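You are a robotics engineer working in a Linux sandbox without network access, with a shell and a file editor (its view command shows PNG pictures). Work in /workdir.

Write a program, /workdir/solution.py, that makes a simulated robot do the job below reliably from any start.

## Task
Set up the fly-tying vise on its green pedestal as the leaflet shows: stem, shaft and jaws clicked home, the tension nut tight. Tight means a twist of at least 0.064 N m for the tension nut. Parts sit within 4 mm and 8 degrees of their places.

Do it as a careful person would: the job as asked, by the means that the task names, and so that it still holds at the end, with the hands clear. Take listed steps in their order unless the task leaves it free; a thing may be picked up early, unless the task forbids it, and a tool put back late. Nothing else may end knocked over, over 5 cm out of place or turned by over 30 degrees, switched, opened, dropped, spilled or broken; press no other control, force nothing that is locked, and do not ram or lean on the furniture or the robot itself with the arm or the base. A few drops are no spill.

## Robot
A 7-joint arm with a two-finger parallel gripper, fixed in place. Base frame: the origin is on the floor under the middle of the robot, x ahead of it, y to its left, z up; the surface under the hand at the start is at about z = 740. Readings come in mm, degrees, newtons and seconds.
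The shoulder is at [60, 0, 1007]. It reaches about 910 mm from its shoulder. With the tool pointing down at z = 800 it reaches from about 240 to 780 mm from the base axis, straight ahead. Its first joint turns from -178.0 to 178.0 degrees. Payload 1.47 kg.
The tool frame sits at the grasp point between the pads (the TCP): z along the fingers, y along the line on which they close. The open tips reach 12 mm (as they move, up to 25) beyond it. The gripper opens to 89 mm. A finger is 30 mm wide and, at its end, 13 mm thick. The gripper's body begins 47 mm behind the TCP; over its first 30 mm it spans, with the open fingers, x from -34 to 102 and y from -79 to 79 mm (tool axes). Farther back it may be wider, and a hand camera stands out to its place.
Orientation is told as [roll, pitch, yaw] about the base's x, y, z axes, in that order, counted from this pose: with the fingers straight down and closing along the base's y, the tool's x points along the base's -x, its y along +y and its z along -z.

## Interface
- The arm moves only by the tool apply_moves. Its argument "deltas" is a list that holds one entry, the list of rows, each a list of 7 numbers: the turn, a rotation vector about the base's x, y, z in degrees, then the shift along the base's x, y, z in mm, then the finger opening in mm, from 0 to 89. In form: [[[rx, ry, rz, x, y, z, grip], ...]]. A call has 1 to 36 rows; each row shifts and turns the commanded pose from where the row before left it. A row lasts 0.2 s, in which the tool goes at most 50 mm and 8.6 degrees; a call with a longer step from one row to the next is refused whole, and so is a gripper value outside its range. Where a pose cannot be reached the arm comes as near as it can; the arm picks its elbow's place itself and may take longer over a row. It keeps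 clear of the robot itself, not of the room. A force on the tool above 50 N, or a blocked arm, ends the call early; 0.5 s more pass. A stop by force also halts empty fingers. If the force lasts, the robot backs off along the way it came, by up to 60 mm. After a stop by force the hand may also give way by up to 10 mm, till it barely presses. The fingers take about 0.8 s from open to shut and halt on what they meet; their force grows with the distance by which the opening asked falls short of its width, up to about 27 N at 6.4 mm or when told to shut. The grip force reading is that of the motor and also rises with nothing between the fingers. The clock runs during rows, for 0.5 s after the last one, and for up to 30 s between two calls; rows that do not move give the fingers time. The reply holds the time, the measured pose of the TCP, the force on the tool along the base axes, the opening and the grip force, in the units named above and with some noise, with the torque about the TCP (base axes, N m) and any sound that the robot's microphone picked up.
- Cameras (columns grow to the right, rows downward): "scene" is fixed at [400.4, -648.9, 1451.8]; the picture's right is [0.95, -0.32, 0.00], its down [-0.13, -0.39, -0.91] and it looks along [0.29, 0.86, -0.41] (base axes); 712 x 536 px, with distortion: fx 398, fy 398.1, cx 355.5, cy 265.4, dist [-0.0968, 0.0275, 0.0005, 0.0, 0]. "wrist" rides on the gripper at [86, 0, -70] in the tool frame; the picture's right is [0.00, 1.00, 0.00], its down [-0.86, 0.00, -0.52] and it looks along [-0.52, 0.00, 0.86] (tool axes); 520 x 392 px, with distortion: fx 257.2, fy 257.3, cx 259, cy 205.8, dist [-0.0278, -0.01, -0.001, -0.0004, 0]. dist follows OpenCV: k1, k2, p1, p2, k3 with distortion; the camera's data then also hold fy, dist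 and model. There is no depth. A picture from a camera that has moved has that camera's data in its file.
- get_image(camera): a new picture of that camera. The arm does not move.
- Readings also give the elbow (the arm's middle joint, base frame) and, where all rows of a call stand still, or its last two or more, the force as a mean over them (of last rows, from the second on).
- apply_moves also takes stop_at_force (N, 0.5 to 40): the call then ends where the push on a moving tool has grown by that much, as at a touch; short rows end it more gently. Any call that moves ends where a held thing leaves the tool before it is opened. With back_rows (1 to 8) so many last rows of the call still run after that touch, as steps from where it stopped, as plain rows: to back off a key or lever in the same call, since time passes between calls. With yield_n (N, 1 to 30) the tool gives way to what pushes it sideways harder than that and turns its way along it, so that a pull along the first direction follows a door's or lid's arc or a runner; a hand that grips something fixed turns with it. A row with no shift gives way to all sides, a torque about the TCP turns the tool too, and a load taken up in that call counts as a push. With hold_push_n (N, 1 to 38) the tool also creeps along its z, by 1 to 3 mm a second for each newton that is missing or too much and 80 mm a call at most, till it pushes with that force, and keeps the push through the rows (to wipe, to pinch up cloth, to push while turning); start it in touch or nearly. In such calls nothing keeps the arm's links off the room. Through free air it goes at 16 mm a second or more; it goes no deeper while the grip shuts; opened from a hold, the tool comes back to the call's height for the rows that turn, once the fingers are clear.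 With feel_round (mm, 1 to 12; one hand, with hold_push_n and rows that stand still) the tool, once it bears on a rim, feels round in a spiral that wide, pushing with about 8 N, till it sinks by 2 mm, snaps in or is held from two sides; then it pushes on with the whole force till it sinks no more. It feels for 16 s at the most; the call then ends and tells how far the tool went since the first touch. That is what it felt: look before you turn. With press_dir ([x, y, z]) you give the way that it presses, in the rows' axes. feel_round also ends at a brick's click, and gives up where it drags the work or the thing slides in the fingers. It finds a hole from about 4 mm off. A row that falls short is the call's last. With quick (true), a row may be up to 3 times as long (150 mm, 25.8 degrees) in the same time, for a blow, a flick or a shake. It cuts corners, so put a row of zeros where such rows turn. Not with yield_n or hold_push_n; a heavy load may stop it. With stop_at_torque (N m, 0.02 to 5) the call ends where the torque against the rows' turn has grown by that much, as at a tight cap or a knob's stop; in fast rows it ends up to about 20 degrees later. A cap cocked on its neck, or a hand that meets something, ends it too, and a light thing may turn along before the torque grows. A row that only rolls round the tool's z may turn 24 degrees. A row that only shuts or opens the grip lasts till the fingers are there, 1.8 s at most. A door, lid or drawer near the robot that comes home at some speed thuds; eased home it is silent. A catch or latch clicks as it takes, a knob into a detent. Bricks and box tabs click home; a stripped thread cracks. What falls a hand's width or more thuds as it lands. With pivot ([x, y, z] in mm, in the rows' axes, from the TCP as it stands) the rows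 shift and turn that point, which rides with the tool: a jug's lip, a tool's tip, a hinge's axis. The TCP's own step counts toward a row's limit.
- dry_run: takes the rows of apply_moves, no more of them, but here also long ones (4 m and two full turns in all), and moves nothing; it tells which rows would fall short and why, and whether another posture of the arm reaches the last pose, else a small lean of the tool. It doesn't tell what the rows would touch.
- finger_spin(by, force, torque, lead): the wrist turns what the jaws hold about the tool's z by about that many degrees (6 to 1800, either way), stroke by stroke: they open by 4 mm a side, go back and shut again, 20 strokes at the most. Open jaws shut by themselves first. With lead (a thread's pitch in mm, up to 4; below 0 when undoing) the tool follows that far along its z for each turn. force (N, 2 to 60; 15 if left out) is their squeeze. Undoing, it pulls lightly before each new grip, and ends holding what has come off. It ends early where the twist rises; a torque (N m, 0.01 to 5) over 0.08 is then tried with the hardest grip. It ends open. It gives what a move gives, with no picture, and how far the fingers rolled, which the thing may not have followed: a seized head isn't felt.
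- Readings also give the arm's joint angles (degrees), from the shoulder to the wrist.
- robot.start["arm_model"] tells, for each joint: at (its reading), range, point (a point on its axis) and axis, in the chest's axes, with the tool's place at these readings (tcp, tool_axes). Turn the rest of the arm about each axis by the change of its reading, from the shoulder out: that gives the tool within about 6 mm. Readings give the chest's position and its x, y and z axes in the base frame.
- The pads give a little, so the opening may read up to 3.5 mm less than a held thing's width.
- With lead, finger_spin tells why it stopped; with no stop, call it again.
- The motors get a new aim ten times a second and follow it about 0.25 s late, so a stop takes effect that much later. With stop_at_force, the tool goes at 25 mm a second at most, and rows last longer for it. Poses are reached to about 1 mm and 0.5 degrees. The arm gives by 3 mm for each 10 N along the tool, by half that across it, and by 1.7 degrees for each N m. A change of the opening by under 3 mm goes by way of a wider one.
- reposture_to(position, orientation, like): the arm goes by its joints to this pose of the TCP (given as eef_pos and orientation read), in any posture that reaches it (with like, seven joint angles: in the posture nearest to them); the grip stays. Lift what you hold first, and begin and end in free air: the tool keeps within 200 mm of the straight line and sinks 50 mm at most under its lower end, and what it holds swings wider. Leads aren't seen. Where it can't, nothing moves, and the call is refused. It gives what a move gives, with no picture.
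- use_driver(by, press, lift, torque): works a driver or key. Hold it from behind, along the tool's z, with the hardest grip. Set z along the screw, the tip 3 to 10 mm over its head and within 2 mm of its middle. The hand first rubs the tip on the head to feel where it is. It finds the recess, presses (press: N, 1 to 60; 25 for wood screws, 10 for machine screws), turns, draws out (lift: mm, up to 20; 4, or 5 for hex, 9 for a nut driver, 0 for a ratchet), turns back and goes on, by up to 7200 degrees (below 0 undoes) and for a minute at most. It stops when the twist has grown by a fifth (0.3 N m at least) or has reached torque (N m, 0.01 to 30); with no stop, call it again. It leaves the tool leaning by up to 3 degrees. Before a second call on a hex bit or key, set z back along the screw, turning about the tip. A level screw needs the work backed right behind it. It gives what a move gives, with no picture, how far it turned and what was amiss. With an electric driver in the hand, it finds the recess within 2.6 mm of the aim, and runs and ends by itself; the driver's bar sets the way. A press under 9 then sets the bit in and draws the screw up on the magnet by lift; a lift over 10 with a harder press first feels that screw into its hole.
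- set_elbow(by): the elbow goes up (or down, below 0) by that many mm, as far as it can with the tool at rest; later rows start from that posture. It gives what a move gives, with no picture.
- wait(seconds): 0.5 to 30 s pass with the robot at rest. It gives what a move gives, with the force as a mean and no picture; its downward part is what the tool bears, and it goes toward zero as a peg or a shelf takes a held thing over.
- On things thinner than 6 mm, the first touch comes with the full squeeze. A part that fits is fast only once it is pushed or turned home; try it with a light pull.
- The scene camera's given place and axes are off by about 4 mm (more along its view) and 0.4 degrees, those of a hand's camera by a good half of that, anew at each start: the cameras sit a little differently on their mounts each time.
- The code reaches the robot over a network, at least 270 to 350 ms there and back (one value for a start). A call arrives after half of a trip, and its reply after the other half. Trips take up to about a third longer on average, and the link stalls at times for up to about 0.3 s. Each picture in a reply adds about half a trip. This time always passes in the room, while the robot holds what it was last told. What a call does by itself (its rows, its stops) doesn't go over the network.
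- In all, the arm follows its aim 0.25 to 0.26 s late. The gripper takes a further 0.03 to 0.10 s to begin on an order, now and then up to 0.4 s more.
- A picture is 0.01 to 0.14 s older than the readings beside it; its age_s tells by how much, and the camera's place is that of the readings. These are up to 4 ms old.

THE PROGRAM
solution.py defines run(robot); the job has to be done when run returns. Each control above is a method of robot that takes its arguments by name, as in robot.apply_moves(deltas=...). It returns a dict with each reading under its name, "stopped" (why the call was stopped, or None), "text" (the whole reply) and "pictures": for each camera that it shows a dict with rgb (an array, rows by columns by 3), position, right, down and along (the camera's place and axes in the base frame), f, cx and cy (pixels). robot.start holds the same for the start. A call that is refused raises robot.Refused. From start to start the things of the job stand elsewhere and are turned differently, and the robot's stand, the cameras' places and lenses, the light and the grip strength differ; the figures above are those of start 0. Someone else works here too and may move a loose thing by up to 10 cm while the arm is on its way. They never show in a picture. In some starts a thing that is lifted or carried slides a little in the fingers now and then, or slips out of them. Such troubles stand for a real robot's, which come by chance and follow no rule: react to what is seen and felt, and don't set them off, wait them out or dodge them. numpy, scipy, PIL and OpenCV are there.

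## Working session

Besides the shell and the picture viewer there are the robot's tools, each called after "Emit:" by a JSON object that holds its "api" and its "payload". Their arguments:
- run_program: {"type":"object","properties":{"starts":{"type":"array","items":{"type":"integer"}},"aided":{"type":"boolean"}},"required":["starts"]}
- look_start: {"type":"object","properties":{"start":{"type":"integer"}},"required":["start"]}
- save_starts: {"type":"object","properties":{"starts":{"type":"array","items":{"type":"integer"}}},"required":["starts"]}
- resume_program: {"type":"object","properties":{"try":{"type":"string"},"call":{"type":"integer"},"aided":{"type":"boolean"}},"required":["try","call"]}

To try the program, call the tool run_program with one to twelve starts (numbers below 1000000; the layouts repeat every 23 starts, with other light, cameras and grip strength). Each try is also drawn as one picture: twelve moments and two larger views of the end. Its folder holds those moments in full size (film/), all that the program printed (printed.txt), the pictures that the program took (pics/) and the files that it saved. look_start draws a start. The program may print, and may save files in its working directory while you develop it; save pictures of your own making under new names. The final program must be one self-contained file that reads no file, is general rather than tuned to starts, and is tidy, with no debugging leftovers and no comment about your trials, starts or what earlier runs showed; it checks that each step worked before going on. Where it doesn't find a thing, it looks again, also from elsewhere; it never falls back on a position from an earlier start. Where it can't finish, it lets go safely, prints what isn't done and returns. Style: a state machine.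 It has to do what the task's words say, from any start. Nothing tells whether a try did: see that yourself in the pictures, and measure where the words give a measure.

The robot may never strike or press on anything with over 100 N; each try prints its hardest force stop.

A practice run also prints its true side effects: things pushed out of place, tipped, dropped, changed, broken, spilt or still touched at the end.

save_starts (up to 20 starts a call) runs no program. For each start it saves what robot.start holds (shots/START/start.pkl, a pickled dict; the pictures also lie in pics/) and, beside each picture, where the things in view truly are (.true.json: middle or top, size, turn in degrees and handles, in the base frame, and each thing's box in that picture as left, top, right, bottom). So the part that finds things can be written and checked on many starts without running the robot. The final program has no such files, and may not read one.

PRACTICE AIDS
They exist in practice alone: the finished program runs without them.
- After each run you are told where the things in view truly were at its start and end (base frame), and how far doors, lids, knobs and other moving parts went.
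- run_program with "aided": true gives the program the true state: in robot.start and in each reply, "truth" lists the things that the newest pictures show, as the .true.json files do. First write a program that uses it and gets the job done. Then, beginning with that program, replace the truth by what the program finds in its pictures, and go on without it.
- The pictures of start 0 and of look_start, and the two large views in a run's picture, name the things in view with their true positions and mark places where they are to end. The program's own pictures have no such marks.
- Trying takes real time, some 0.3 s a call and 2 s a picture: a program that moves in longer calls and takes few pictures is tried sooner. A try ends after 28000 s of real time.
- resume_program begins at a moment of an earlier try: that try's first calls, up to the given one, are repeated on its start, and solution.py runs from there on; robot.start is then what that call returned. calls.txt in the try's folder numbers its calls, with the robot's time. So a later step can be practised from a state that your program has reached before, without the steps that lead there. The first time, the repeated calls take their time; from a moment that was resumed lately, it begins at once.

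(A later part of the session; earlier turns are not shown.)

```bash
cd /workdir; cat src/j_job.py
```

```text
# ---------------------------------------------------------------------------
# The job, as a state machine. Each state is a method that returns the next
# state; a Setback in any of them leads to recover.
# ---------------------------------------------------------------------------

SURVEY = ((420, 6, (-45, -15, 15, 45)), (500, 20, (44, 22, 0, -22, -44)),
          (590, 37, (-42.5, -25.5, -8.5, 8.5, 25.5, 42.5)))      # reach, tilt and bearings of its pictures
SIDE_LEANS = (15, 35, 55)
MOST_VISITS = 14        # to one state for one part
REVIEW = ("stacker funnel", "head", CRADLE, PLATE)      # what later steps may disturb
HOME = 2.5              # a part this near to its place is home
THREAD = 4.7            # the nut's way along the thread
EASING = 3.0            # the hand rises so much as it drags, which takes weight off the pedestal
TIGHT = 0.15            # the twist asked for on the nut, in N m


class Job:
    def __init__(self, robot):
        self.robot, self.arm, self.world = robot, Arm(robot), World()
        self.world.floor = TABLE + 165      # until it is known what stands on the table
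        self.ahead = 0.0                    # the bearing of the table's middle
        self.part = self.transfer = self.grasp = self.stroke = None
        self.held = None                    # the part's pose in the hand
        self.imprint = None                 # how it looked there
        self.hanging = None                 # the way down in the hand's axes, when it was last looked at
        self.unchecked = None               # the part that is thought to be on the vise, until that is seen
        self.exit = None                    # a pose to which the hand can back out
        self.last_seen = {}
        self.to_park, self.avoid, self.drags = [], [], []
        self.parking = self.engaged = self.turned = self.stale = self.reviewing = False
        self.tight = False                  # the nut
        self.to_review = list(REVIEW)
        self.visits, self.setbacks = Counter(), Counter()

    def run(self):
        state = self.find_pedestal
        while state:
            self.visits[state.__name__, self.part] += 1
            if self.visits[state.__name__, self.part] > MOST_VISITS and state != self.give_up:
                state = self.give_up
            try:
                state = state()
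            except (Setback, self.robot.Refused) as setback:
                print(f"{self.part.name if self.part else 'table'}: {setback}")
                state = self.recover

    # Helpers ---------------------------------------------------------------

    @property
    def load(self):
        return None if self.held is None else (self.part.shape, self.held)

    @property
    def fast(self):
        """The parts that have clicked, and the nut once it is tight."""
        return CLICKING[:max(self.arm.clicks, 0)] + (NUT,) * self.tight

    @property
    def loose(self):
        """The parts on the vise that have yet to be made fast."""
        return [part for name, part in PARTS.items()
                if name in (*CLICKING, NUT) and name in self.world.mounted and name not in self.fast]

    def travel(self, joints, direct=True):
        """Goes to a posture; where the arm refuses the direct way, by a higher one."""
        for stage in self.world.route(self.arm.joints, joints, self.arm.opening, self.load, direct):
            try:
                self.arm.jump(stage)
            except NoWay:
                if not direct:
                    raise
                return self.travel(joints, False)
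            self.exit = None

    def posture(self, tool, near, loyalty=20.0):
        found = self.world.posture(tool, near, loyalty)
        if not found:
            raise NoWay("a pose is out of reach")
        return found[0]

    def hop(self, tool):
        """A short move through free air: by the joints, which is the more exact, if they need turn but little."""
        found = self.world.posture(tool, self.arm.joints, 5.0)
        if found and np.abs(found[0] - self.arm.joints).max() < 25:
            self.arm.jump(found[0])
        elif not self.arm.move(tool, 3, 4):
            raise Setback("the hand met something")

    def back_out(self):
        """Leaves a tight spot the way that the hand came. Tells whether it could."""
        way_out, self.exit = self.exit, None
        return way_out is None or self.arm.move(way_out, 5, 5 if self.load else 8)

    def look_from(self, postures):
        pictures = []
        for joints in postures:
            with suppress(NoWay):
                self.travel(joints)
                if not self.load:
                    self.arm.fingers(WIDE_OPEN)
                pictures.append(self.arm.look())
        if not pictures:
            raise Setback("there is no place to look from")
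        return pictures

    def look_at(self, name, target, distance, count=3, leans=(0, 28, 50)):
        return self.look_from(self.world.views(target, count, distance, self.arm.joints, (name,), leans, self.load))

    def look_beside(self, part, at):
        """Pictures of the whole of a part on the vise."""
        return self.look_at(part.name, apply(at, part.shape.middle), 95 + 0.7 * part.shape.radius, 3, SIDE_LEANS)

    def look_down(self, places):
        """Pictures from high above the table, for places given as reach, bearing and tilt."""
        def postures_above():
            for place in places:
                for tool in [shift(up * Z) @ survey_pose(*place) for up in (0, 40, 80, 120)]:
                    found = self.world.posture(tool, self.arm.joints)
                    if found and self.world.room(found[0], WIDE_OPEN, self.load) > 15:
                        yield found[0]
                        break
        return self.look_from(postures_above())

    def measure(self, name, guesses, spread, pictures):
        """The best match of a thing among those near it."""
        shape = PARTS[name].shape if name in PARTS else self.world.shapes[name]
        screens = self.world.screens(apply(guesses[0], shape.middle), (name,), shape.radius + 90)
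        return best_fit(shape, guesses, spread, pictures, screens)

    def sight_pedestal(self):
        """Measures the pedestal anew; after a setback from farther off, with the parts that may have swung."""
        world, at = self.world, self.world.poses["pedestal"]
        swinging = [name for name in (CRADLE, SIGHT_ARM) if name in world.mounted and self.stale]
        distance = 310 if swinging else 230 if "stem" in world.mounted else 150
        pictures = self.look_at("pedestal", apply(at, (10, 0, 25)), distance)
        guesses = []
        for reach, least in ((0, 0.5), (30, 0.38), (110, 0.33)):
            guesses.append(search(PEDESTAL, at, reach, range(-12, 13, 2), pictures, 2 + reach // 100) if reach else at)
            match = self.measure("pedestal", guesses, FLAT, pictures)
            if match.score > least:
                break
        else:
            raise Setback("the pedestal is not where it was")
        world.move("pedestal", match.at)
        self.stale = gap(at, match.at)[0] > 30
        for name in swinging:
            guess = search(PARTS[name].shape, world.poses[name], 0, range(0, 360, 2), pictures)
            match = self.measure(name, [world.poses[name], guess], (0.1, 0.1, 0.1, 0.1, 0.1, 3), pictures)
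            if match.score > 0.33:
                world.move(name, match.at)

    def sight_mounted(self, name, target=None):
        """Measures a part on the vise anew: as a whole, or from close by at one place."""
        world, shape, at = self.world, PARTS[name].shape, self.world.poses[name]
        if name == "stem":
            at = pose(at[:3, 3], frame(at[:3, 2], world.poses["pedestal"][:3, 0]))
        pictures = self.look_beside(PARTS[name], at) if target is None else self.look_at(name, target, 110, 3, SIDE_LEANS)
        guesses = [at, search(shape, at, 6, range(-30, 31, 2) if name in TILLERS else (0,), pictures)]
        match = self.measure(name, guesses, (1.5, 1.5, 1, 1, 1, 0.01) if name == "stem" else (2, 2, 1.5, 3, 3, 4), pictures)
        if match.score < 0.3:
            raise Setback(f"the {name} is not where it was")
        world.move(name, match.at)

    def sight_held(self):
        """A picture in the hand's own frame."""
        picture = self.arm.look()
        picture.carrier, picture.opening = np.eye(4), self.arm.opening + 3
        return picture

    def take_imprint(self, picture):
        shape, pivot = self.part.shape, apply(inverse(self.held), 15 * Z)
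        seen = fit(shape, self.held, (0.7, 0.3, 0.01, 0.5, 1, 0.5), [picture], schedule=FINE, pivot=pivot)
        self.imprint, self.hanging = Imprint(shape, seen.at, picture), -self.arm.tool[2, :3]

    def slid(self):
        """Tells whether the part has slid in the fingers, and notes by how much. One
        picture tells little of depth, so it is taken to slide a way that it has hung."""
        if self.arm.opening < 0.6 * self.grasp.width:
            raise Setback("it slipped out of the fingers")
        picture = self.sight_held()
        ways = [unit(way * (1, 0, 1)) for way in (self.hanging, -self.arm.tool[2, :3])]
        step = min(40 / self.part.shape.radius, 3)
        motions = [(shift(length * way) @ turn(Y, k * step, 15 * Z), 0.004 * abs(k) + 0.003 * abs(length))
                   for way in ways for length in np.arange(-3, 12, 0.6) for k in range(-8, 9)]
        share, motion = max(((self.imprint.agreement(motion, picture) - doubt, motion) for motion, doubt in motions),
                            key=lambda pair: pair[0])
        if share < self.imprint.agreement(np.eye(4), picture) + 0.12:
            return False
        self.held = motion @ self.held
        askew = self.part.spare is not None and abs(self.held[2, 2]) < np.cos(np.radians(5))
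        self.grasp = replace(self.grasp, tool=inverse(self.held), fitting=self.grasp.fitting and not askew)
        self.take_imprint(picture)
        return True

    def suppose(self, at):
        """Takes the part to be on the vise, no longer in the hand."""
        self.world.mount(self.part.name, at)
        self.held, self.unchecked, self.engaged = None, self.part, False

    def short_of(self, distance):
        """The tool's pose with the part so far short of its goal."""
        return shift(-distance * self.transfer.way) @ self.transfer.goal @ inverse(self.held)

    def left(self):
        """How far the held part still has to go."""
        return (self.transfer.goal - self.arm.tool @ self.held)[:3, 3] @ self.transfer.way

    def press(self, force, end):
        """Pushes the held part until it is so near to its goal, or comes no farther."""
        before = np.inf
        while end + 0.5 < (left := self.left()) < before - 0.7:
            self.arm.push(self.transfer.way, force, left - end)
            before = left

    def close_on(self, tool, width):
        """Goes from a pose behind the tool's pose to that pose, and grasps."""
        arm = self.arm
        self.exit = arm.aim
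        slacks = [(tips[:, 2] - self.world.level(tips)).min() for opening in (arm.grip, width)
                  for tips in [apply(tool, box_corners(hand_boxes(opening)[:4]).reshape(-1, 3))]]
        if min(slacks) > 2.5:
            arm.move(tool, 3, 4)
        elif arm.move(tool @ shift(0, 0, -5), 3, 4):
            arm.move(shift(-(slacks[0] + 2) * Z) @ tool, 0.7, 2)
        miss = (inverse(tool) @ arm.tool)[:3, 3]
        self.world.misses.append(finger_tips(tool, width))
        if miss[2] < -2.5:
            raise Setback("the fingers met something on their way")
        for opening in (width - 7, 0) if width > 40 else (0,):      # empty fingers would dig into the table
            arm.fingers(opening)
            if not max(width - 4, 0.6 * width) < arm.opening < width + 2:
                raise Setback(f"the fingers closed to {arm.opening:.1f} mm instead of {width:.1f}")
        self.world.misses.pop()
        return miss * (1, 0, 1)

    def pinch_pose(self, poses, opening, near):
        """Of the tool poses the one that is best reached from straight behind, and the posture there."""
        options = [(found, tool) for tool in poses if (found := pick_posture(self.world, tool, opening, np.zeros(3)))]
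        if not options:
            raise Setback("the hand has no room")
        (_, joints), tool = min(options, key=lambda pair: pair[0][0] + abs(pair[0][1][6] - near[6]) / 1000)
        return tool, joints

    # States: getting to know the table -------------------------------------

    def find_pedestal(self):
        pictures = [Picture(shot) for shot in self.robot.start["pictures"].values()]
        start = bearing(self.arm.tool[:3, 3] - SHOULDER)
        for side in (0, -35, 35, -70):
            contrast, at = max((Overview([picture], 2500).green_patch() for picture in pictures),
                               key=lambda pair: pair[0])
            if contrast > 0.42:
                self.ahead = bearing(at[:3, 3] - SHOULDER)
                return self.survey
            pictures = self.look_down([(500, start + side, 25)])
        raise Setback("the pedestal is not to be seen")

    def survey(self):
        world, pictures = self.world, []
        first = world.cloth is None
        for _ in range(2):
            offset = RANDOM.uniform(-11, 11) if pictures or not first else 0
            way = 1 if wrap(bearing(self.arm.tool[:3, 3] - SHOULDER) - self.ahead) < 0 else -1
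            pictures += self.look_down([(max(reach + 3 * offset, 420), self.ahead + way * side + offset, tilt)
                                        for reach, tilt, sides in SURVEY for side in sides])
            take_stock(world, pictures, first)
            if all(name in world.poses for name in PARTS) or not first:
                break
        self.stale = True
        return self.calibrate if first else self.choose

    def calibrate(self):
        """Corrects the camera's mount, and with it the pedestal's pose, in close pictures."""
        world, at = self.world, self.world.poses["pedestal"]
        pictures = self.look_at("pedestal", apply(at, (10, 0, 25)), 150, 4)
        pictures += self.look_at("pedestal", apply(at, SOCKET), 105)
        screens, fits = world.screens(at[:3, 3], ("pedestal",)), []
        for mount in (self.arm.mount.copy(), CAMERA_MOUNT):
            self.arm.mount[:] = mount
            fits.append((fit(PEDESTAL, at, FLAT, pictures, screens, ROUGH + FINE, True), self.arm.mount.copy()))
        match, self.arm.mount[:] = max(fits, key=lambda pair: pair[0].score)
        if match.score < 0.42:
            self.arm.mount[:], world.cloth = CAMERA_MOUNT, None
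            raise Setback("the pedestal is not where it was")
        world.move("pedestal", match.at)
        self.stale = False
        return self.choose

    # States: one part -------------------------------------------------------

    def choose(self):
        pending = [part for part in PARTS.values() if part.name not in self.world.mounted]
< truncated lines 293-374 >
        self.grasp = self.transfer.grasp
        return self.carry if self.load else self.take

    def clear_away(self, name):
        if not name or name in self.to_park:
            raise Setback("the hand has no room for it")
        self.to_park.insert(0, name)
        return self.choose

    def slide(self):
        arm, name, (tool, above, step) = self.arm, self.part.name, self.stroke
        arm.fingers(STROKE_OPENING)
        self.travel(above)
        self.exit = arm.aim
        if not arm.move(shift(5 * Z) @ tool, 3, 4):
            raise Setback("the fingers met something on their way")
        arm.move(shift(-3 * Z) @ tool, 0.7, 2)
        arm.wipe(step, 4)
        self.world.move(name, shift(step) @ self.world.poses[name])
        self.exit = shift(30 * Z) @ arm.aim
        self.back_out()
        return self.find

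    def take(self):
        arm, world, part, transfer = self.arm, self.world, self.part, self.transfer
        arm.fingers(min(arm.grip, self.grasp.width + FINGER_PLAY))
        self.travel(transfer.above)
        arm.fingers(self.grasp.width + FINGER_PLAY)
        glance = self.measure(part.name, [transfer.at], (1, 1, 1, 1, 1, 1), [arm.look()])
        if glance.score < 0.2 and self.visits["take", part] != 3:
            world.drop(part.name)
            return self.hunt
        miss = self.close_on(transfer.at @ self.grasp.tool, self.grasp.width)
        pull = world.pull(part.name)
        self.held = shift(-miss) @ inverse(self.grasp.tool)
        world.drop(part.name), world.handled.add(part.name)
        self.take_imprint(self.sight_held())
        self.exit = shift(pull + LIFT * Z) @ arm.aim
        if (pull.any() and not arm.move(shift(pull) @ arm.aim, 2, 8)) or not arm.move(self.exit, 3, 8):
            self.last_seen[part.name], self.held = arm.tool[:3, 3], None
            raise Setback("it does not come free")
        return self.carry

    def carry(self):
        transfer = self.transfer
        self.travel(self.posture(self.short_of(transfer.lead), transfer.before))
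        if self.slid():
            return self.plan
        self.exit = self.arm.aim
        if self.parking:
            return self.lay_down
        if self.part.name == PLATE:
            return self.slot_in
        self.hop(self.short_of(self.part.depth + 4.5))
        return self.put_on

    def lay_down(self):
        self.arm.move(self.short_of(self.transfer.short or -3), 1.5, 3)
        if self.left() > self.transfer.short + 6:
            raise Setback("it met something on its way down")
        return self.let_go

    def put_on(self):
        """Pushes the part along its way. Where it sticks, the hand feels round for the way."""
        arm, part, way = self.arm, self.part, self.transfer.way
        end, slack = (THREAD, 1.4) if part.name == NUT else (self.transfer.short, HOME)
        force, clicks = 4 if way[2] < -0.5 else 3, arm.clicks
        self.engaged, self.unchecked = True, None
        for radius in (2.5, 4, 4, 5, 0):
            self.press(force, end)
            if self.left() < -2 * HOME:
                raise Setback("it went past its place")
            if arm.clicks < clicks:
                raise Setback("it pushed another part loose")
            if self.left() < end + slack or arm.clicks > clicks:
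                break
            if not radius:
                raise Setback(f"it sticks {self.left():.1f} mm short of its place")
            arm.push(way, force, 8, feel_round=radius)
        if part.name in CLICKING and not self.transfer.short:
            for harder in (1, 1.5, 2, 2.5):
                if arm.clicks == clicks:
                    arm.push(way, force * harder, 6)
            if arm.clicks == clicks:
                arm.push(-way, 2.5, 6)
                if self.left() > HOME + 1:
                    raise Setback("it does not click")
            arm.clicks = CLICKING.index(part.name) + 1
        return self.tighten if part.name == NUT else self.let_go

    def slot_in(self):
        """Lowers the plate into its clip, which would swing along if the hand felt round. Seen edge-on,
        the plate may have slid unnoticed; so it is in once it goes well below where the clip's rim was felt."""
        arm, way, rim = self.arm, self.transfer.way, self.part.depth
        across = self.transfer.goal[:3, 1]
        self.engaged, self.unchecked = True, None
        for aside in (0, 0.9, -0.9, 3.4, 0, -1.8, 1.8):
            self.hop(shift(aside * across) @ self.short_of(rim + 10))
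            self.press(4, self.transfer.short)
            left = self.left()
            if left < -2 * HOME:
                raise Setback("it went past its place")
            if left < rim - 5:
                return self.let_go
            rim = max(rim, left)
            arm.move(shift(-(self.part.depth + 6) * way) @ arm.aim, 2, 5)
        raise Setback("it does not go into its clip")

    def tighten(self):
        arm, goal, way = self.arm, self.transfer.goal, self.transfer.way
        depth = self.held
        arm.push(way, 1.5, 0)
        self.suppose(arm.tool @ self.held)
        for _ in range(7):
            self.tight = arm.spin(540, TIGHT)
            if self.tight or NUT not in [part.name for part in self.loose[:1]]:
                break
            self.hop(shift(goal[:3, 3] - way * ((goal - arm.tool @ depth)[:3, 3] @ way)) @ pose(
                axes=frame(way, arm.tool[:3, 0])) @ shift(-depth[:3, 3]))
        self.exit = arm.aim @ shift(0, 0, -LIFT)
        self.back_out()
        return self.choose

    def let_go(self):
        arm, world, part = self.arm, self.world, self.part
        if part.name not in CLICKING and not (self.parking and self.transfer.short):
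            arm.push(self.transfer.way, 1, 0)
        if self.parking:
            world.put(part.name, part.shape, self.transfer.goal)
            self.held, self.to_park = None, [name for name in self.to_park if name != part.name]
        else:
            self.suppose(arm.tool @ self.held)
        self.exit = arm.aim @ shift(0, 0, -LIFT)
        arm.fingers(self.grasp.width + FINGER_PLAY)
        self.back_out()
        return self.choose

    def check(self):
        """Looks whether the part sits in its place."""
        world, part, pictures = self.world, self.part, []
        self.sight_pedestal()
        if part.base in TILLERS:
            self.sight_mounted(part.base)
        goal, way = world.goal(part)
        axis, swinging = way @ goal[:3, :3], part.name in (CRADLE, SIGHT_ARM, "head", "shaft")
        for swings in ((0,), range(0, 360, 3) if swinging else (0,)):
            pictures += self.look_beside(part, goal)
            line = scattered([goal @ turn(axis, angle) for angle in swings],
                             -np.outer(np.arange(0, part.depth + 8, 1.5), way))
            guesses = [goal, line[rate(part.shape, line, pictures, 1.5).argmax()]]
            guesses.append(polish(part.shape, guesses[1], (1, 1, 2, 3, 3, 4), pictures)[0])
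            match = self.measure(part.name, guesses, (2, 2, 3, 3, 3, 4), pictures)
            if match.score > 0.36:
                break
        if part.name == CUP:
            match.at = by_mouth(match.at, pictures)
        offset = goal[:3, 3] - match.at[:3, 3]
        left, tilt = offset @ way, angle_between(match.at[:3, :3] @ axis, way)
        if match.score < 0.27 or norm(offset - left * way) > 4 or tilt > 12:
            self.last_seen[part.name], self.unchecked = goal[:3, 3], None
            self.tight &= part.name != NUT
            world.drop(part.name)
            if match.score > 0.27:
                world.put(part.name, part.shape, match.at)
            raise Setback("it is not on the vise")
        world.mount(part.name, match.at)
        if left > HOME * (1 + self.reviewing) and part.name not in self.fast:
            return self.press_down if part.base == "stem" and part.name != "head" else self.regrip
        if part in self.loose:
            return self.regrip
        self.unchecked = part if part.name in TILLERS else None
        return self.straighten if self.unchecked else self.choose

    def regrip(self):
        """Takes hold again of a part that is on its way but not home."""
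        world, part = self.world, self.part
        self.transfer = transfer = plan_fitting(world.without(part.name), part, grasps(part))
        if not transfer:
            raise Setback("the hand has no room for it")
        self.grasp = grasp = transfer.grasp
        tool = shift((world.poses[part.name] - transfer.goal)[:3, 3]) @ transfer.goal @ grasp.tool
        swing = angle_between(world.poses[part.name][:3, 2], transfer.goal[:3, 2]) * (part.name == "shaft")
        self.arm.fingers(grasp.width + FINGER_PLAY + min(swing, 30))
        self.travel(self.posture(tool @ shift(0, 0, -LIFT), transfer.before))
        self.held = shift(-self.close_on(tool, grasp.width)) @ inverse(grasp.tool)
        self.take_imprint(self.sight_held())
        world.drop(part.name)
        self.exit = self.short_of(transfer.lead)
        return self.put_on

    def press_down(self):
        """Pushes a ring down the stem with the finger tips."""
        arm, world, part = self.arm, self.world, self.part
        goal, way = world.goal(part)
        top = part.shape.bounds[0, 1, 2] + tip_reach(11.5)
        left = (goal - world.poses[part.name])[:3, 3] @ way
        tools = [goal @ pose((0, 0, top + left + 10), frame(-Z, heading(side))) for side in range(0, 360, 45)]
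        tool, above = self.pinch_pose(tools, 14, arm.joints)
        arm.fingers(14 + FINGER_PLAY)
        self.travel(above)
        self.exit = arm.aim
        if arm.move(tool, 3, 4):
            arm.fingers(11.5)
            arm.move(shift((left + 12) * way) @ tool, 1.5, 5)
            arm.fingers(20)
        self.back_out()
        return self.check

    def straighten(self):
        """Turns a part that swings about the stem to its place."""
        arm, world, part = self.arm, self.world, self.part
        name = SIGHT_ARM if part.name == PLATE else part.name
        swing = wrap(bearing(world.poses["pedestal"][:3, 0]) - bearing(world.poses[name][:3, 0]))
        if abs(swing) < 1 + 0.2 * self.visits["straighten", part]:
            self.unchecked = None
            return self.choose
        at, (spot, width) = world.poses[part.name], TILLERS[part.name]
        level = pose(apply(at, spot) + tip_reach(width) * Z, frame(Z, at[:3, 0]))
        tool, above = self.pinch_pose([level @ pose(axes=frame(-Z, side)) for side in (X, -X)], width, arm.joints)
        arm.fingers(width + FINGER_PLAY)
        self.travel(above)
        self.exit = arm.aim
        if arm.move(tool, 3, 3):
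            arm.fingers(width + 0.5)
            count = int(abs(swing) / 6) + 1
            for share in np.arange(1, count + 1) / count:
                if not arm.move(turn(Z, swing * share, world.poses["stem"][:3, 3]) @ tool, 3, 5):
                    break
            world.move(name, arm.tool @ inverse(tool) @ world.poses[name])
            self.exit = arm.aim @ shift(0, 0, -LIFT)
            arm.fingers(width + FINGER_PLAY)
        self.back_out()
        self.sight_mounted(name)
        return self.straighten

    # States: the pedestal ---------------------------------------------------

    def turn_pedestal(self):
        """Plans the pedestal's turn, and which parts have to be laid elsewhere."""
        world = self.world
        while self.stale:
            self.sight_pedestal()
        self.drags, self.to_park = plan_drags(world) if self.visits["drag", self.part] < 10 else ([], [])
        self.avoid = [at for _, at in self.drags]
        if not self.drags:
            self.turned = True
            loose = [name for name in PARTS if not world.in_holder(name)]
            self.to_park = list(awkward_parts(world, world.poses["pedestal"], loose))
        return self.choose if self.to_park or self.turned else self.drag

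    def drag(self):
        arm, world, handle = self.arm, self.world, self.drags[0][0]
        stops = [at for _, at in takewhile(lambda step: step[0] is handle, self.drags[:4])]
        start = world.poses["pedestal"]
        tools = [start @ tool for tool in handle.tools() if reachable(world, start @ tool, [stops[-1] @ tool])]
        tool, above = self.pinch_pose(tools, handle.width, arm.joints)
        arm.fingers(handle.width + FINGER_PLAY)
        self.travel(above)
        self.stale = True
        tool = tool @ shift(self.close_on(tool, handle.width) * Z)
        for at in stops:
            moved = arm.move(shift(EASING * Z) @ at @ inverse(start) @ tool, 3, 30)
            self.exit = arm.aim @ shift(0, 0, -LIFT - 15)
            if not moved:
                raise Setback("the pedestal does not slide")
            world.move("pedestal", at)
        arm.fingers(handle.width + 14)
        self.back_out()
        return self.turn_pedestal

    # States: setbacks and the end -------------------------------------------

    def recover(self):
        arm, world = self.arm, self.world
        self.setbacks[self.part] += 1
        arm.rest()
        if self.load and arm.opening < 0.6 * self.grasp.width:
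            self.last_seen[self.part.name], self.held = arm.tool[:3, 3], None
            if self.engaged:
                self.suppose(self.transfer.goal)
        if not self.load and (arm.grip == 0 or arm.grip < arm.opening - 2):
            arm.fingers(arm.opening + FINGER_PLAY)
        if not self.back_out() and self.engaged:
            return self.let_go
        self.engaged, self.stale = False, True
        if world.cloth is None:
            return self.survey if "pedestal" in world.poses else self.find_pedestal
        return self.survey if self.setbacks[self.part] % 3 == 0 and not self.load else self.choose

    def inspect(self):
        """Has the parts checked again that later steps may have disturbed."""
        if not self.to_review:
            return self.finish
        self.unchecked, self.reviewing = PARTS[self.to_review.pop(0)], True
        return self.choose

    def give_up(self):
        """Lays down what the hand holds."""
        with suppress(Setback, self.robot.Refused):
            self.back_out()
            if self.load:
                self.parking = True
                self.transfer = plan_parking(self.world, self.part, [self.grasp], [self.world.poses["pedestal"]])
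                if self.transfer:
                    self.travel(self.transfer.before)
                    self.lay_down()
                    self.let_go()
        return self.finish

    def finish(self):
        with suppress(Setback, self.robot.Refused):
            self.look_down([(400, self.ahead, 0)])
        undone = [name for name, part in PARTS.items() if name not in self.world.mounted or part is self.unchecked]
        print(f"Not done: {', '.join(undone)}." if undone else "The vise is set up.")
        return None


def run(robot):
    Job(robot).run()
```

```bash
cd /workdir; sed -n 288,378p src/j_job.py; cat src/f_plan.py
```

```text
    # States: one part -------------------------------------------------------

    def choose(self):
        pending = [part for part in PARTS.values() if part.name not in self.world.mounted]
        if self.loose and not self.load:
            self.unchecked = self.loose[0]
        if self.unchecked:
            self.part, self.parking = self.unchecked, False
            return self.check
        if not pending:
            self.part = None
            return self.inspect
        if not self.load:
            self.parking = bool(self.to_park)
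            self.part = PARTS[self.to_park[0]] if self.parking else pending[0]
            if not self.parking and self.part.name == "stem" and not self.turned:
                return self.turn_pedestal
        return self.aim

    def aim(self):
        """Measures the thing onto which the part goes, where it first meets it."""
        world, part = self.world, self.part
        while self.stale:
            self.sight_pedestal()
        if part.base != "pedestal" and part.base in world.mounted and not self.parking:
            goal, way = world.goal(part)
            cloud = apply(world.poses[part.base], world.shapes[part.base].cloud)
            entry = cloud[np.linalg.norm(cloud - goal[:3, 3] + part.depth * way, axis=1).argmin()]
            self.sight_mounted(part.base, entry + 10 * way)
        return self.plan if self.load else self.find

    def find(self):
        world, part = self.world, self.part
        if part.name not in world.poses:
            return self.hunt
        middle = apply(world.poses[part.name], part.shape.middle)
        pictures = self.look_at(part.name, middle, 95 + 0.7 * part.shape.radius)
        for name, board in BOARDS.items():
            if cdist(apply(world.poses[name], board.cloud), [apply(world.poses[part.name], part.mark)]).min() < 45:
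                match = fit(board, world.poses[name], (2, 2, 0.01, 0.01, 0.01, 0.3), pictures, world.screens(middle, (name,)))
                if match.score > 0.3:
                    world.move(name, match.at)
        match = close_match(part, world, pictures)
        self.last_seen[part.name] = middle
        if match.score < 0.36 - 0.01 * self.visits["find", part]:
            if match.score < 0.24:
                world.blanks.append((part.name, apply(world.poses[part.name], part.mark)))
            world.drop(part.name)
            return self.hunt
        world.put(part.name, part.shape, match.at)
        return self.find if norm(apply(match.at, part.shape.middle) - middle) > 15 else self.plan

    def hunt(self):
        """Looks round the place where the part was last seen; now and then also on the vise."""
        world, name = self.world, self.part.name
        if name in self.last_seen:
            spot = vec(*self.last_seen.pop(name)[:2], TABLE + 10)
            pictures = self.look_at(name, spot, 215 + self.part.shape.radius, 5, (0, 15, 30))
            find_parts([name], pictures, world, CELLS[np.linalg.norm(CELLS - spot, axis=2) < 190], True)
        if name in world.poses:
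            return self.find
        if name in world.handled and not self.parking and self.visits["hunt", self.part] % 3 == 2:
            self.suppose(world.goal(self.part)[0])
            return self.check
        return self.survey

    def plan(self):
        """Plans to put the part on; else to lay it, or a part that is in the way, elsewhere."""
        world, part = self.world, self.part
        choice = [self.grasp] if self.load else choices(world, part)
        if self.load and (self.loose or (self.setbacks[part] % 3 == 2 and part.name != PLATE)):
            self.parking = True
        self.transfer = None if self.parking else plan_fitting(world, part, choice)
        if not self.transfer and not self.load:
            if not can_take(world, part):
                self.stroke = plan_stroke(world, part)
                if self.stroke:
                    return self.slide
                return self.clear_away(blocker(world, part, can_take, apply(world.poses[part.name], part.mark)))
            if not self.parking and not can_place(world, part):
                return self.clear_away(blocker(world, part, can_place, world.goal(part)[0][:3, 3]))
        if not self.transfer:
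            self.parking = True
            self.transfer = plan_parking(world, part, choice, [world.poses["pedestal"]] + self.avoid)
        if not self.transfer:
            raise Setback("there is no place to lay it")
        self.grasp = self.transfer.grasp
        return self.carry if self.load else self.take

    def clear_away(self, name):
# ---------------------------------------------------------------------------
# What stands where, and moves and views that keep clear of it.
# ---------------------------------------------------------------------------

OPEN_MARGINS = vec(1.5, 1.5, 1.5, 1.5, 4, 4, 5, 5, 5, 5)    # for each of the hand's boxes
SHUT_MARGINS = vec(0.2, 0.2, 0.2, 0.2, 1, 1, 4, 4, 4, 4)
FINGER_PLAY = 9.0
LIFT = 45.0
BEHIND = -45.0              # the elbow stays ahead of this
MAST = vec(-105, 170)       # the camera mast on the robot's stand


class World:
    def __init__(self):
        self.shapes, self.poses = {}, {}
        self.mounted = []               # the parts that are on the pedestal
        self.floor = TABLE              # the hand stays above this
        self.border = np.zeros((0, 3))  # points round the known part of the table
        self.cloth = None               # the table's colour
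        self.handled = set()            # the parts that the hand has taken
        self.blanks = []                # parts, and places where they only seemed to be
        self.misses = []                # where the finger tips were in grasps that failed
        self.cache = {}

    def copy(self):
        other = copy.copy(self)
        other.shapes, other.poses, other.mounted = dict(self.shapes), dict(self.poses), list(self.mounted)
        other.cache = {}
        return other

    def without(self, name):
        if name not in self.cache:
            other = self.copy()
            other.drop(name)
            self.cache[name] = other
        return self.cache[name]

    def put(self, name, shape, at):
        self.shapes[name], self.poses[name] = shape, at
        self.cache = {}

    def drop(self, name):
        self.shapes.pop(name, None), self.poses.pop(name, None)
        self.mounted = [other for other in self.mounted if other != name]
        self.cache = {}

    def mount(self, name, at):
        self.drop(name)
        self.put(name, PARTS[name].shape, at)
        self.mounted.append(name)

    def move(self, name, at):
        """Moves a thing, and with it all that is mounted on it."""
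        motion = at @ inverse(self.poses[name])
        self.put(name, self.shapes[name], at)
        for other in self.mounted:
            if PARTS[other].base == name:
                self.move(other, motion @ self.poses[other])

    def goal(self, part):
        """The part's place and its way there, going by the thing that it sits on."""
        vise = self.poses[part.base]
        if part.base != "pedestal":
            vise = vise @ inverse(PARTS[part.base].goal)
        return vise @ part.goal, vise[:3, :3] @ part.way

    def in_holder(self, name):
        if name not in HOLDERS or name not in self.poses:
            return False
        board, seat, _ = HOLDERS[name]
        middle = PARTS[name].shape.middle
        return norm(apply(self.poses[name], middle) - apply(self.poses[board] @ seat, middle)) < 8

    def pull(self, name):
        """The move that frees a part of its holder."""
        return -HOLDERS[name][2] * self.poses[name][:3, 0] if self.in_holder(name) else np.zeros(3)

    def cloud(self, skip=()):
        if skip not in self.cache:
            clouds = [apply(self.poses[name], shape.cloud) for name, shape in self.shapes.items() if name not in skip]
            self.cache[skip] = np.vstack(clouds + [np.zeros((1, 3))])
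        return self.cache[skip]

    def level(self, points, grow=0.0):
        """The height of what lies under each point: table, board or pedestal."""
        heights = np.full(len(points), self.floor)
        slabs = [(name, vec(BOARD_SIDE, BOARD_SIDE), BOARD_TOP) for name in BOARDS]
        for name, size, top in slabs + [("pedestal", PEDESTAL_SIZE[:2], PEDESTAL_SIZE[2])]:
            if name in self.poses:
                over = (np.abs(apply(inverse(self.poses[name]), points)[:, :2]) < size / 2 + grow).all(1)
                heights[over] = np.maximum(heights[over], TABLE + top)
        return heights

    def height(self, shape, at):
        """How far a thing's lowest point is above what lies under it."""
        cloud = apply(at, shape.cloud)
        return (cloud[:, 2] - self.level(cloud, -2)).min()

    def on_table(self, point):
        return cv2.pointPolygonTest(np.float32(self.border[:, :2]), floats(point[:2]), False) > 0

    def screens(self, point, skip=(), within=130):
        """The things near a point that may hide it."""
        return [(shape, self.poses[name]) for name, shape in self.shapes.items() if name not in skip
                and np.linalg.norm(apply(self.poses[name], shape.cloud) - point, axis=1).min() < within]

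    def box_room(self, at, boxes, margins):
        """How much farther than their margins the boxes are from all things."""
        corners = apply(at, box_corners(boxes).reshape(-1, 3))
        heights = (corners[:, 2] - self.level(corners, 1.0)).reshape(-1, 8).min(1)
        room = (heights - np.where(margins > 1.5, margins, 0.2)).min()
        if room >= 0:
            cloud = self.cloud()
            near = cloud[((cloud > corners.min(0) - 30) & (cloud < corners.max(0) + 30)).all(1)]
            if len(near):
                room = min(room, (box_distances(boxes, apply(inverse(at), near)).min(1) - margins).min())
        return min(room, 25.0)

    def hand_room(self, tool, opening, margins=OPEN_MARGINS):
        return self.box_room(tool, hand_boxes(opening), margins)

    def arm_room(self, joints):
        tool, (_, elbow, wrist, flange) = forward(joints)
        centres = np.array([elbow, (elbow + wrist) / 2, (elbow + 3 * wrist) / 4, wrist, flange,
                            flange - 55 * tool[:3, 2], flange - 110 * tool[:3, 2]])
        radii = vec(75, 65, 65, 75, 55, 55, 60)
        cloud = self.cloud()
        cloud = cloud[cloud[:, 2] > centres[:, 2].min() - 100]
        room = min((centres[:, 2] - radii - self.floor - 20).min(), elbow[0] - BEHIND)
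        room = min(room, (np.linalg.norm(centres[:, :2] - MAST, axis=1) - vec(110, 120, *[135] * 5)).min())
        if len(cloud):
            room = min(room, (np.linalg.norm(cloud - centres[:, None], axis=2).min(1) - radii).min())
        ends = np.vstack([centres[3:], apply(tool, [(0, 0, 0), (90, 0, -85)])])
        trunk = np.c_[ends[:, :2] - SHOULDER[:2], np.maximum(ends[:, 2] - SHOULDER[2] - 40, 0)]
        return min(room, np.linalg.norm(trunk, axis=1).min() - 175)

    def room(self, joints, opening, load=None):
        """Room of the arm and hand, and of a load given as (shape, pose in the hand)."""
        tool = forward(joints)[0]
        room = min(self.arm_room(joints) + 10, self.hand_room(tool, opening))
        if load and room >= 0:
            room = min(room, self.load_room(load[0], tool @ load[1]))
        return room

    def load_room(self, shape, at):
        return self.box_room(at, shape.bounds, np.full(len(shape.bounds), 2.0))

    def posture(self, tool, near=None, loyalty=400.0):
        """The best posture for a pose, and its cost; None if there is none."""
        options = postures(tool)
        if len(options):
            costs = strain(options)
            if near is not None:
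                costs = costs + np.abs(options - near).max(1) / loyalty
            for k in np.argsort(costs)[:48:8]:
                if self.arm_room(options[k]) >= 0:
                    return options[k], costs[k]
        return None

    def route(self, start, goal, opening, load=None, direct=True):
        """Postures that lead from start to goal, farther out if need be."""
        def ways_out(joints):
            """Lengths and stops of the straight ways up, or back, from a posture."""
            tool, options = forward(joints)[0], [(0, [joints])]
            margin = min(self.room(joints, opening, load) - 2, 10)
            for way in [Z] + [-tool[:3, 2]] * int(tool[2, 2] > -0.97):
                stops = [joints]
                for length in (50, 110, 190):
                    found = self.posture(shift(length * way) @ tool, stops[-1], 20.0)
                    if not found or strain(found[0]) > strain(joints) + 2.5 or not passable(stops[-1], found[0], margin):
                        break
                    stops = stops + [found[0]]
                    options.append((length, stops))
            return options

        def passable(first, second, margin):
            ends = [self.room(joints, opening, load) - 3 for joints in (first, second)]
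            count = int(np.abs(second - first).max() / 2.5) + 2
            shares = np.arange(1, count) / count
            return all(self.room(first + (second - first) * share, opening, load)
                       >= min(margin, ends[0] + 120 * share, ends[1] + 120 * (1 - share))
                       for share in shares[np.argsort(np.arange(count - 1) % 4, kind="stable")])

        if direct and passable(start, goal, 18):
            return stages([start, goal])
        ends = sorted(product(ways_out(start), ways_out(goal)), key=lambda pair: pair[0][0] + pair[1][0])
        middle = (start + goal) / 2
        home = vec(bearing(forward(start)[0][:3, 3] + forward(goal)[0][:3, 3] - 2 * SHOULDER), -15, 0, 85,
                   middle[4], 60, middle[6])
        for margin, via in product((18, 6), [[]] * direct + [[home]]):
            for (_, first), (_, last) in ends:
                across = [first[-1], *via, last[-1]]
                if all(passable(a, b, margin) for a, b in zip(across, across[1:])):
                    return stages(first + via + last[::-1])
        raise NoWay("no clear way for the arm")

    def views(self, target, count, distance, start, skip, leans, load):
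        """Postures from which the hand's camera sees a point from several sides."""
        options = []
        for side, lean in product(np.arange(0, 360, 30) + RANDOM.uniform(0, 30), leans):
            for farther in (0, 20, 45, 75, 110, 150):
                tool = view_pose(target, side, lean, distance + farther)
                if all(self.hand_room(tool, opening) > 12 for opening in (WIDE_OPEN, 0)) and (
                        not load or self.load_room(load[0], tool @ load[1]) > 12):
                    found = self.posture(tool, start)
                    if found and found[1] < 4:
                        options.append((found[1] + farther / 50 + lean / 100, found[0],
                                        apply(tool, CAMERA_MOUNT[:3, 3])))
                    break
        screens = self.screens(target, skip)
        options = [(cost + 3 * any(shape.hides(apply(inverse(at), [target]), apply(inverse(at), eye), 3)[0]
                                   for shape, at in screens), joints, eye) for cost, joints, eye in options]
        chosen, eyes = [], []
        while options and len(chosen) < count:
            def merit(option):
                spread = min([angle_between(option[2] - target, eye - target) for eye in eyes] + [55])
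                return spread / 18 - option[0]
            _, joints, eye = options.pop(max(range(len(options)), key=lambda k: merit(options[k])))
            chosen.append(joints), eyes.append(eye)
        return sorted(chosen, key=lambda joints: joints[6], reverse=bool(start[6] > 0))


def view_pose(target, side, lean, distance):
    """The tool's pose with its camera on that side of the target, which it sees
    above the fingers."""
    axes = frame(-Z * np.cos(np.radians(lean)) - heading(side) * np.sin(np.radians(lean)), heading(side))
    return pose(target - axes @ (CAMERA_MOUNT[:3, 3] + distance * unit(vec(-0.22, 0, 1))), axes)


def survey_pose(reach, side, tilt):
    """The tool's pose for a picture from high above the table, tilted outward."""
    outward = heading(side)
    axes = frame(-Z * np.cos(np.radians(tilt)) + outward * np.sin(np.radians(tilt)), outward)
    eye = vec(*SHOULDER[:2], TABLE + 285 + 0.7 * tilt) + reach * outward
    return pose(eye - axes @ CAMERA_MOUNT[:3, 3], axes)
```

```bash
cd /workdir; cat src/h_grasp.py
```

```text
# ---------------------------------------------------------------------------
# Planning how a part gets from where it lies to where it is wanted.
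# ---------------------------------------------------------------------------

PAD_CHAMFER = 2.0
PAD_SLACK = 2.0     # the pads keep so far clear of whatever stands out beside them
STROKE_OPENING = 4.0
MOST_FALL = 24.0    # the greatest height from which a part is let go


@dataclass(eq=False)
class Grasp:
    tool: np.ndarray        # the tool's pose in the part's frame
    width: float
    cost: float
    fitting: bool           # whether the part may be put on with it

    @cached_property
    def corners(self):
        return apply(self.tool, box_corners(hand_boxes(min(self.width + FINGER_PLAY, WIDE_OPEN))).reshape(-1, 3))


def make_grasps(part, sinks):
    """Ways to hold the part. For the hand's axes and the corners of its tips at the end
    of a pinch's stretch, sinks gives the lengths by which they go beyond that."""
    leans = (0, 5, 10, 17, 25, 33, 45, 60, 75, 90, 120, 150)
    for pinch, lean in product(part.pinches, {sign * lean for lean in leans for sign in (1, -1)} | {180}):
        line = np.linspace(pinch.start, pinch.end, 41)
        length, tip = norm(line[-1] - line[0]), tip_reach(pinch.width)
        boxes, margins = hand_boxes(pinch.width + 2.8), SHUT_MARGINS[:, None]
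        boxes[:4, :, 0] += (-PAD_SLACK, PAD_SLACK)
        approach = rotation(pinch.across * lean) @ pinch.approach
        axes = frame(approach, np.cross(pinch.across, approach))
        local = line @ axes
        for aside in (0, 5, -5, 9, -9, 12, -12, 14, -14):
            flush = pose(axes @ (local[20, 0] - aside, local[20, 1], local[:, 2].max() - tip), axes)
            for sink in sinks(axes, apply(flush, [(x, y * (pinch.width / 2 + 10.5), tip) for x in (-15, 15) for y in (-1, 1)])):
                behind_tip = local[:, 2].max() + sink - local[:, 2]
                off_middle = np.abs(local[:, 0] - local[20, 0] + aside)[(behind_tip > PAD_CHAMFER) & (behind_tip < 38)]
                held, tool = length * (off_middle < 14.5).sum() / len(line), flush @ shift(0, 0, sink)
                if held < pinch.least or off_middle.min() > 10 or (
                        box_distances(boxes, apply(inverse(tool), part.shape.cloud)) < margins).any():
                    continue
                cost = (pinch.cost + abs(lean) / 60 + abs(aside) / 30 + abs(sink - pinch.sink) / 40
                        + 1.5 * max(0, 1 - held / min(length - 3.2, 16)))
                fitting = cost < FIRM if part.spare is None else (pinch.cost, lean % 180, aside, -sink) == (0, 0, 0, part.spare)
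                for half in (0, 180)[:1 + part.spins % 2]:
                    yield Grasp(tool @ turn(Z, half), pinch.width, cost, fitting)


@cache
def grasps(part):
    """The part's grasps, the best first."""
    return sorted(make_grasps(part, lambda *_: (12, 6, 2, -0.3, -1.2, -3, -6, -10)), key=lambda grasp: grasp.cost)


def choices(world, part):
    """The part's grasps, and those in which the tips just clear what it now rests on."""
    at = world.poses[part.name]
    floor = apply(at, part.shape.cloud)[:, 2].min() + 0.6
    planes = np.array([(at @ twin)[2] for twin in part.twins])

    def sinks(axes, tips):
        near = planes[(planes[:, :3] @ axes[:, 2] < -0.3) & (np.abs(planes[:, :3] @ axes[:, 1]) < 0.2)]
        lengths = (floor - (tips @ near[:, :3].T + near[:, 3]).min(0, initial=np.inf)) / (near[:, :3] @ axes[:, 2])
        return {length for length in lengths.round(1) if -10 < length < 12}

    if (part, "choices") not in world.cache:
        world.cache[part, "choices"] = sorted([*grasps(part), *make_grasps(part, sinks)], key=lambda grasp: grasp.cost)
    return world.cache[part, "choices"]


@dataclass
class Transfer:
    grasp: Grasp
    at: np.ndarray          # the part's pose now, and
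    goal: np.ndarray        # its pose then, both as the grasp takes it
    way: np.ndarray
    lead: float             # from so far off it goes straight along way
    above: np.ndarray       # the posture from which the hand comes down
    before: np.ndarray      # the posture from which the part goes on
    short: float            # how far short of its goal the hand has to let go
    cost: float


def reachable(world, tool, others):
    """The cost of a pose, and the posture at the first of the others, if the
    arm can go straight between it and each of them."""
    there, found = world.posture(tool), []
    for other in others if there else ():
        found.append(world.posture(other, there[0], 20.0))
        if not found[-1] or np.abs(found[-1][0] - there[0]).max() > 42:
            return None
    return there and (there[1], found[0][0])


def pick_posture(world, tool, width, pull):
    """The cost of grasping with this pose, and the posture that starts it."""
    if tool[2, 2] > 0.02 or abs(tool[2, 1]) > 0.6:
        return None
    opening, room = min(width + FINGER_PLAY, WIDE_OPEN), 2.0
    for stop in [tool @ shift(0, 0, -back) for back in (0, 12, 28, LIFT)]:
        if (room := min(room, world.hand_room(stop, opening))) < 0:
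            return None
    found = reachable(world, tool, [tool @ shift(0, 0, -LIFT), shift(pull + LIFT * Z) @ tool])
    tips = finger_tips(tool, width)
    doubt = sum(max(0, 3 - cdist(tips, other).min(1).mean() / 4) for other in world.misses)
    return found and (found[0] + (2 - room) / 4 + doubt, found[1])


def place_posture(world, tool, width, way, lead, shorts):
    """The cost of putting a part on along way, the posture that starts it, and
    how far short of home the part must be let go. A short below zero asks for room to spare."""
    if tool[2, 2] > 0.3:
        return None
    opening = min(width + FINGER_PLAY, WIDE_OPEN)
    lowest = apply(tool, box_corners(hand_boxes(opening)).reshape(-1, 3))[:, 2].min()
    for short in (short for short in shorts if lowest - short * way[2] > TABLE):
        end = shift(-short * way) @ tool
        if world.hand_room(end, opening) >= 0 and world.hand_room(end, width, SHUT_MARGINS) >= 0:
            stops = [shift(-back * way) @ tool for back in np.linspace(lead, short, 5)[:-1]]
            stops += [end @ shift(0, 0, -back) for back in (25, LIFT)]
            found = all(world.hand_room(stop, opening) >= 0 for stop in stops) and reachable(
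                world, end, [stops[0], stops[-1]])
            return (found[0] + max(short, 0) / 40, found[1], max(short, 0)) if found else None
    return None


def picks(world, part, grasp):
    """The ways to take the part with this grasp: cost, first posture and the part's pose."""
    if grasp not in world.cache:
        at, without, pull = world.poses[part.name], world.without(part.name), world.pull(part.name)
        world.cache[grasp] = [(*found, at @ twin) for twin in part.twins for tool in [at @ twin @ grasp.tool]
                              if (found := pick_posture(world, tool, grasp.width, pull)) and all(
                                  without.hand_room(shift(pull + up * Z) @ tool, grasp.width, SHUT_MARGINS) >= 0
                                  for up in (0, 15, 30, LIFT))]
    return world.cache[grasp]


def can_lift(world, part):
    raised = shift(world.pull(part.name) + LIFT * Z) @ world.poses[part.name]
    return world.without(part.name).load_room(part.shape, raised) >= 0


def can_take(world, part, most=np.inf):
    return can_lift(world, part) and any(picks(world, part, grasp) for grasp in choices(world, part) if grasp.cost < most)


def plan_transfer(world, part, goals, way, lead, shorts, choice, enough):
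    """The best of the grasps that suits both where the part lies and one of
    the goals; the search ends once a plan costs less than enough. A part that
    is not in the world is in the hand already."""
    best, without, in_hand = None, world.without(part.name), part.name not in world.poses
    for grasp in choice if in_hand or can_lift(world, part) else ():
        if best and best.cost < max(grasp.cost + 0.3, enough):
            break
        starts = [(0, np.zeros(7), None)] if in_hand else picks(world, part, grasp)
        ends = [(*found, goal) for goal in (goals if starts else ())
                if (found := place_posture(without, goal @ grasp.tool, grasp.width, way, lead, shorts))]
        for start, end in product(starts, ends):
            cost = grasp.cost + (start[0] + end[0]) / 2 + abs(start[1][6] - end[1][6]) / 1500
            if not best or cost < best.cost:
                best = Transfer(grasp, start[2], end[3], way, lead, start[1], end[1], end[2], cost)
    return best


def plan_fitting(world, part, choice, enough=0.0):
    """A transfer of the part to its place on the vise. Only as a last resort is one that
    clicks let go short of it, or the shaft put in on its side, to swing down by itself."""
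    (goal, way), choice = world.goal(part), [grasp for grasp in choice if grasp.fitting]
    options = [(part.twins, range(0, 32, 4) if part.depth > 60 else (0, 1.5, 3))]
    if part.name in CLICKING:
        options = [(part.twins, (-2,)), (part.twins, (3, 6))]
    if part.name == "shaft":
        options.append(([turn(X, 90), turn(X, -90)], range(12, 28, 3)))
    lead = part.depth + (14 if part.name in ("shaft", "jaws") else 30)
    for turns, shorts in options:
        if transfer := plan_transfer(world, part, [goal @ each for each in turns], way, lead, shorts, choice, enough):
            return transfer
    return None


def free_poses(world, part, up, avoid, count=8):
    """Roomy places within easy reach for the part to rest in, away from the
    pedestal at any of the poses to avoid."""
    rest = resting_poses(part, [up])[0]
    others = KDTree(np.vstack([world.cloud((part.name,)), world.border])[:, :2])
    vise = KDTree(np.vstack([apply(at, PEDESTAL.cloud) for at in avoid])[:, :2])
    ahead, rated = bearing(avoid[0][:3, 3] - SHOULDER), []
    for reach, side, yaw in RANDOM.uniform((330, -55, 0), (620, 55, 360), (600, 3)):
        spot = SHOULDER + reach * heading(ahead + side)
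        spot[2] = world.level(spot[None])[0]
        at = shift(spot) @ turn(Z, yaw) @ rest
        points = apply(at, part.shape.cloud[::4])[:, :2]
        room = min(others.query(points)[0].min(), vise.query(points)[0].min() - 70, 45)
        if room > 12 and world.on_table(spot):
            rated.append((room - abs(reach - 480) / 15, at))
    return [at for _, at in sorted(rated, key=lambda pair: -pair[0])[:count]]


def plan_parking(world, part, choice, avoid):
    """A transfer that lays the part down in the open: in one of its stances, else so
    that it tips over toward one, else any way up."""
    in_hand, turns = part.name not in world.poses, np.array(part.twins)[:, :3, :3]
    now = -choice[0].tool[:3, 2] if in_hand else world.poses[part.name][2, :3]
    tumbles = [up for up in unit(RANDOM.normal(size=(200, 3))) if in_hand or (turns @ up @ now).max() < 0.8]
    tumbles.sort(key=lambda up: RANDOM.uniform(0, 0.4) - (turns @ up @ np.transpose(part.stances)).max())
    for up, fall in [(up, 1.5 if part.loft(up) > 11 else 9) for up in part.stances] + [
            (up, MOST_FALL) for up in (*tumbles, now)]:
        floor, planes = (part.shape.cloud @ up).min() - fall, up @ turns
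        able = (grasp for grasp in choice if (planes @ grasp.corners.T).min(1).max() > floor
                and (in_hand or picks(world, part, grasp)))
        if first := next(able, None):
            rests = [at @ twin for at in free_poses(world, part, up, avoid, 3 if part.spins > 4 else 12)
                     for twin in part.twins]
            if transfer := plan_transfer(world, part, rests, -Z, fall + 30, np.arange(0, fall + 1, 1.5), chain([first], able), 2):
                return transfer
    return None


def can_place(world, part):
    return bool(plan_fitting(world.without(part.name), part, grasps(part), np.inf))


def plan_stroke(world, part):
    """How to slide a low part, with the finger tips on its top, to where it can be
    taken: the tool's pose on it, the posture above that, and the shift."""
    at, without, shape = world.poses[part.name], world.without(part.name), part.shape
    cloud, top, things = apply(at, shape.cloud), apply(at, part.mark), without.cloud()
    top[2], bottom = cloud[np.linalg.norm((cloud - top)[:, :2], axis=1) < 12, 2].max(), cloud[:, 2].min()
    if top[2] > bottom + 24:
        return None
    tools, paths = [], []
    for lean, side, camera in product((10, 20, 30, 40, 50), range(-180, 180, 20), (1, -1)):
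        outward = heading(bearing(top - SHOULDER) + side)
        axes = frame(-Z * np.cos(np.radians(lean)) + outward * np.sin(np.radians(lean)), camera * outward)
        tool = pose(top - axes @ (-15 * camera, 0, tip_reach(STROKE_OPENING)), axes)
        if without.hand_room(tool, STROKE_OPENING) >= 0 and (found := without.posture(tool)):
            tools.append((found[1] + lean / 50, tool))
    others = KDTree(things[(things[:, 2] > bottom + 2.5) & (things[:, 2] < bottom + 50), :2])
    for length, side in product((30, 60, 100, 150, 200, 260), range(0, 360, 5)) if tools else ():
        path = np.linspace(0 * Z, length * heading(side), length // 10 + 1)
        rise = world.height(shape, shift(path[-1]) @ at) - world.height(shape, at)
        if world.on_table(top + 1.3 * path[-1]) and norm((top + path[-1] - SHOULDER)[:2]) < 730 and rise > -2:
            rooms = np.array([others.query((cloud[::3] + step)[:, :2])[0].min() for step in path])
            if (rooms > min(rooms[0] - 1, 2)).all():
                paths.append((length / 10 + np.maximum(15 - rooms, 0).sum() + 4 * rise, path))
    paths.sort(key=lambda pair: pair[0]), tools.sort(key=lambda pair: pair[0])
    for most, (_, path) in product((0.4, np.inf), paths[:40]):
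        there = without.copy()
        there.put(part.name, shape, shift(path[-1]) @ at)
        for _, tool in tools if can_take(there, part, most) else ():
            stops = [shift(step) @ tool for step in (30 * Z, 15 * Z, *path)]
            if all(without.hand_room(stop, STROKE_OPENING) >= 0 for stop in stops) and (
                    found := reachable(world, shift(path[-1] / 2) @ tool, [stops[0], tool, stops[-1]])):
                return tool, found[1], path[-1]
    return None


def blocker(world, part, able, spot):
    """The loose part near the spot without which the hand would be able to move this one."""
    def distance(name):
        return norm(apply(world.poses[name], PARTS[name].mark) - spot)
    others = [name for name in PARTS if name in world.poses and name not in (part.name, *world.mounted)]
    return next((name for name in sorted(others, key=distance)[:4] if able(world.without(name), part)), None)
```

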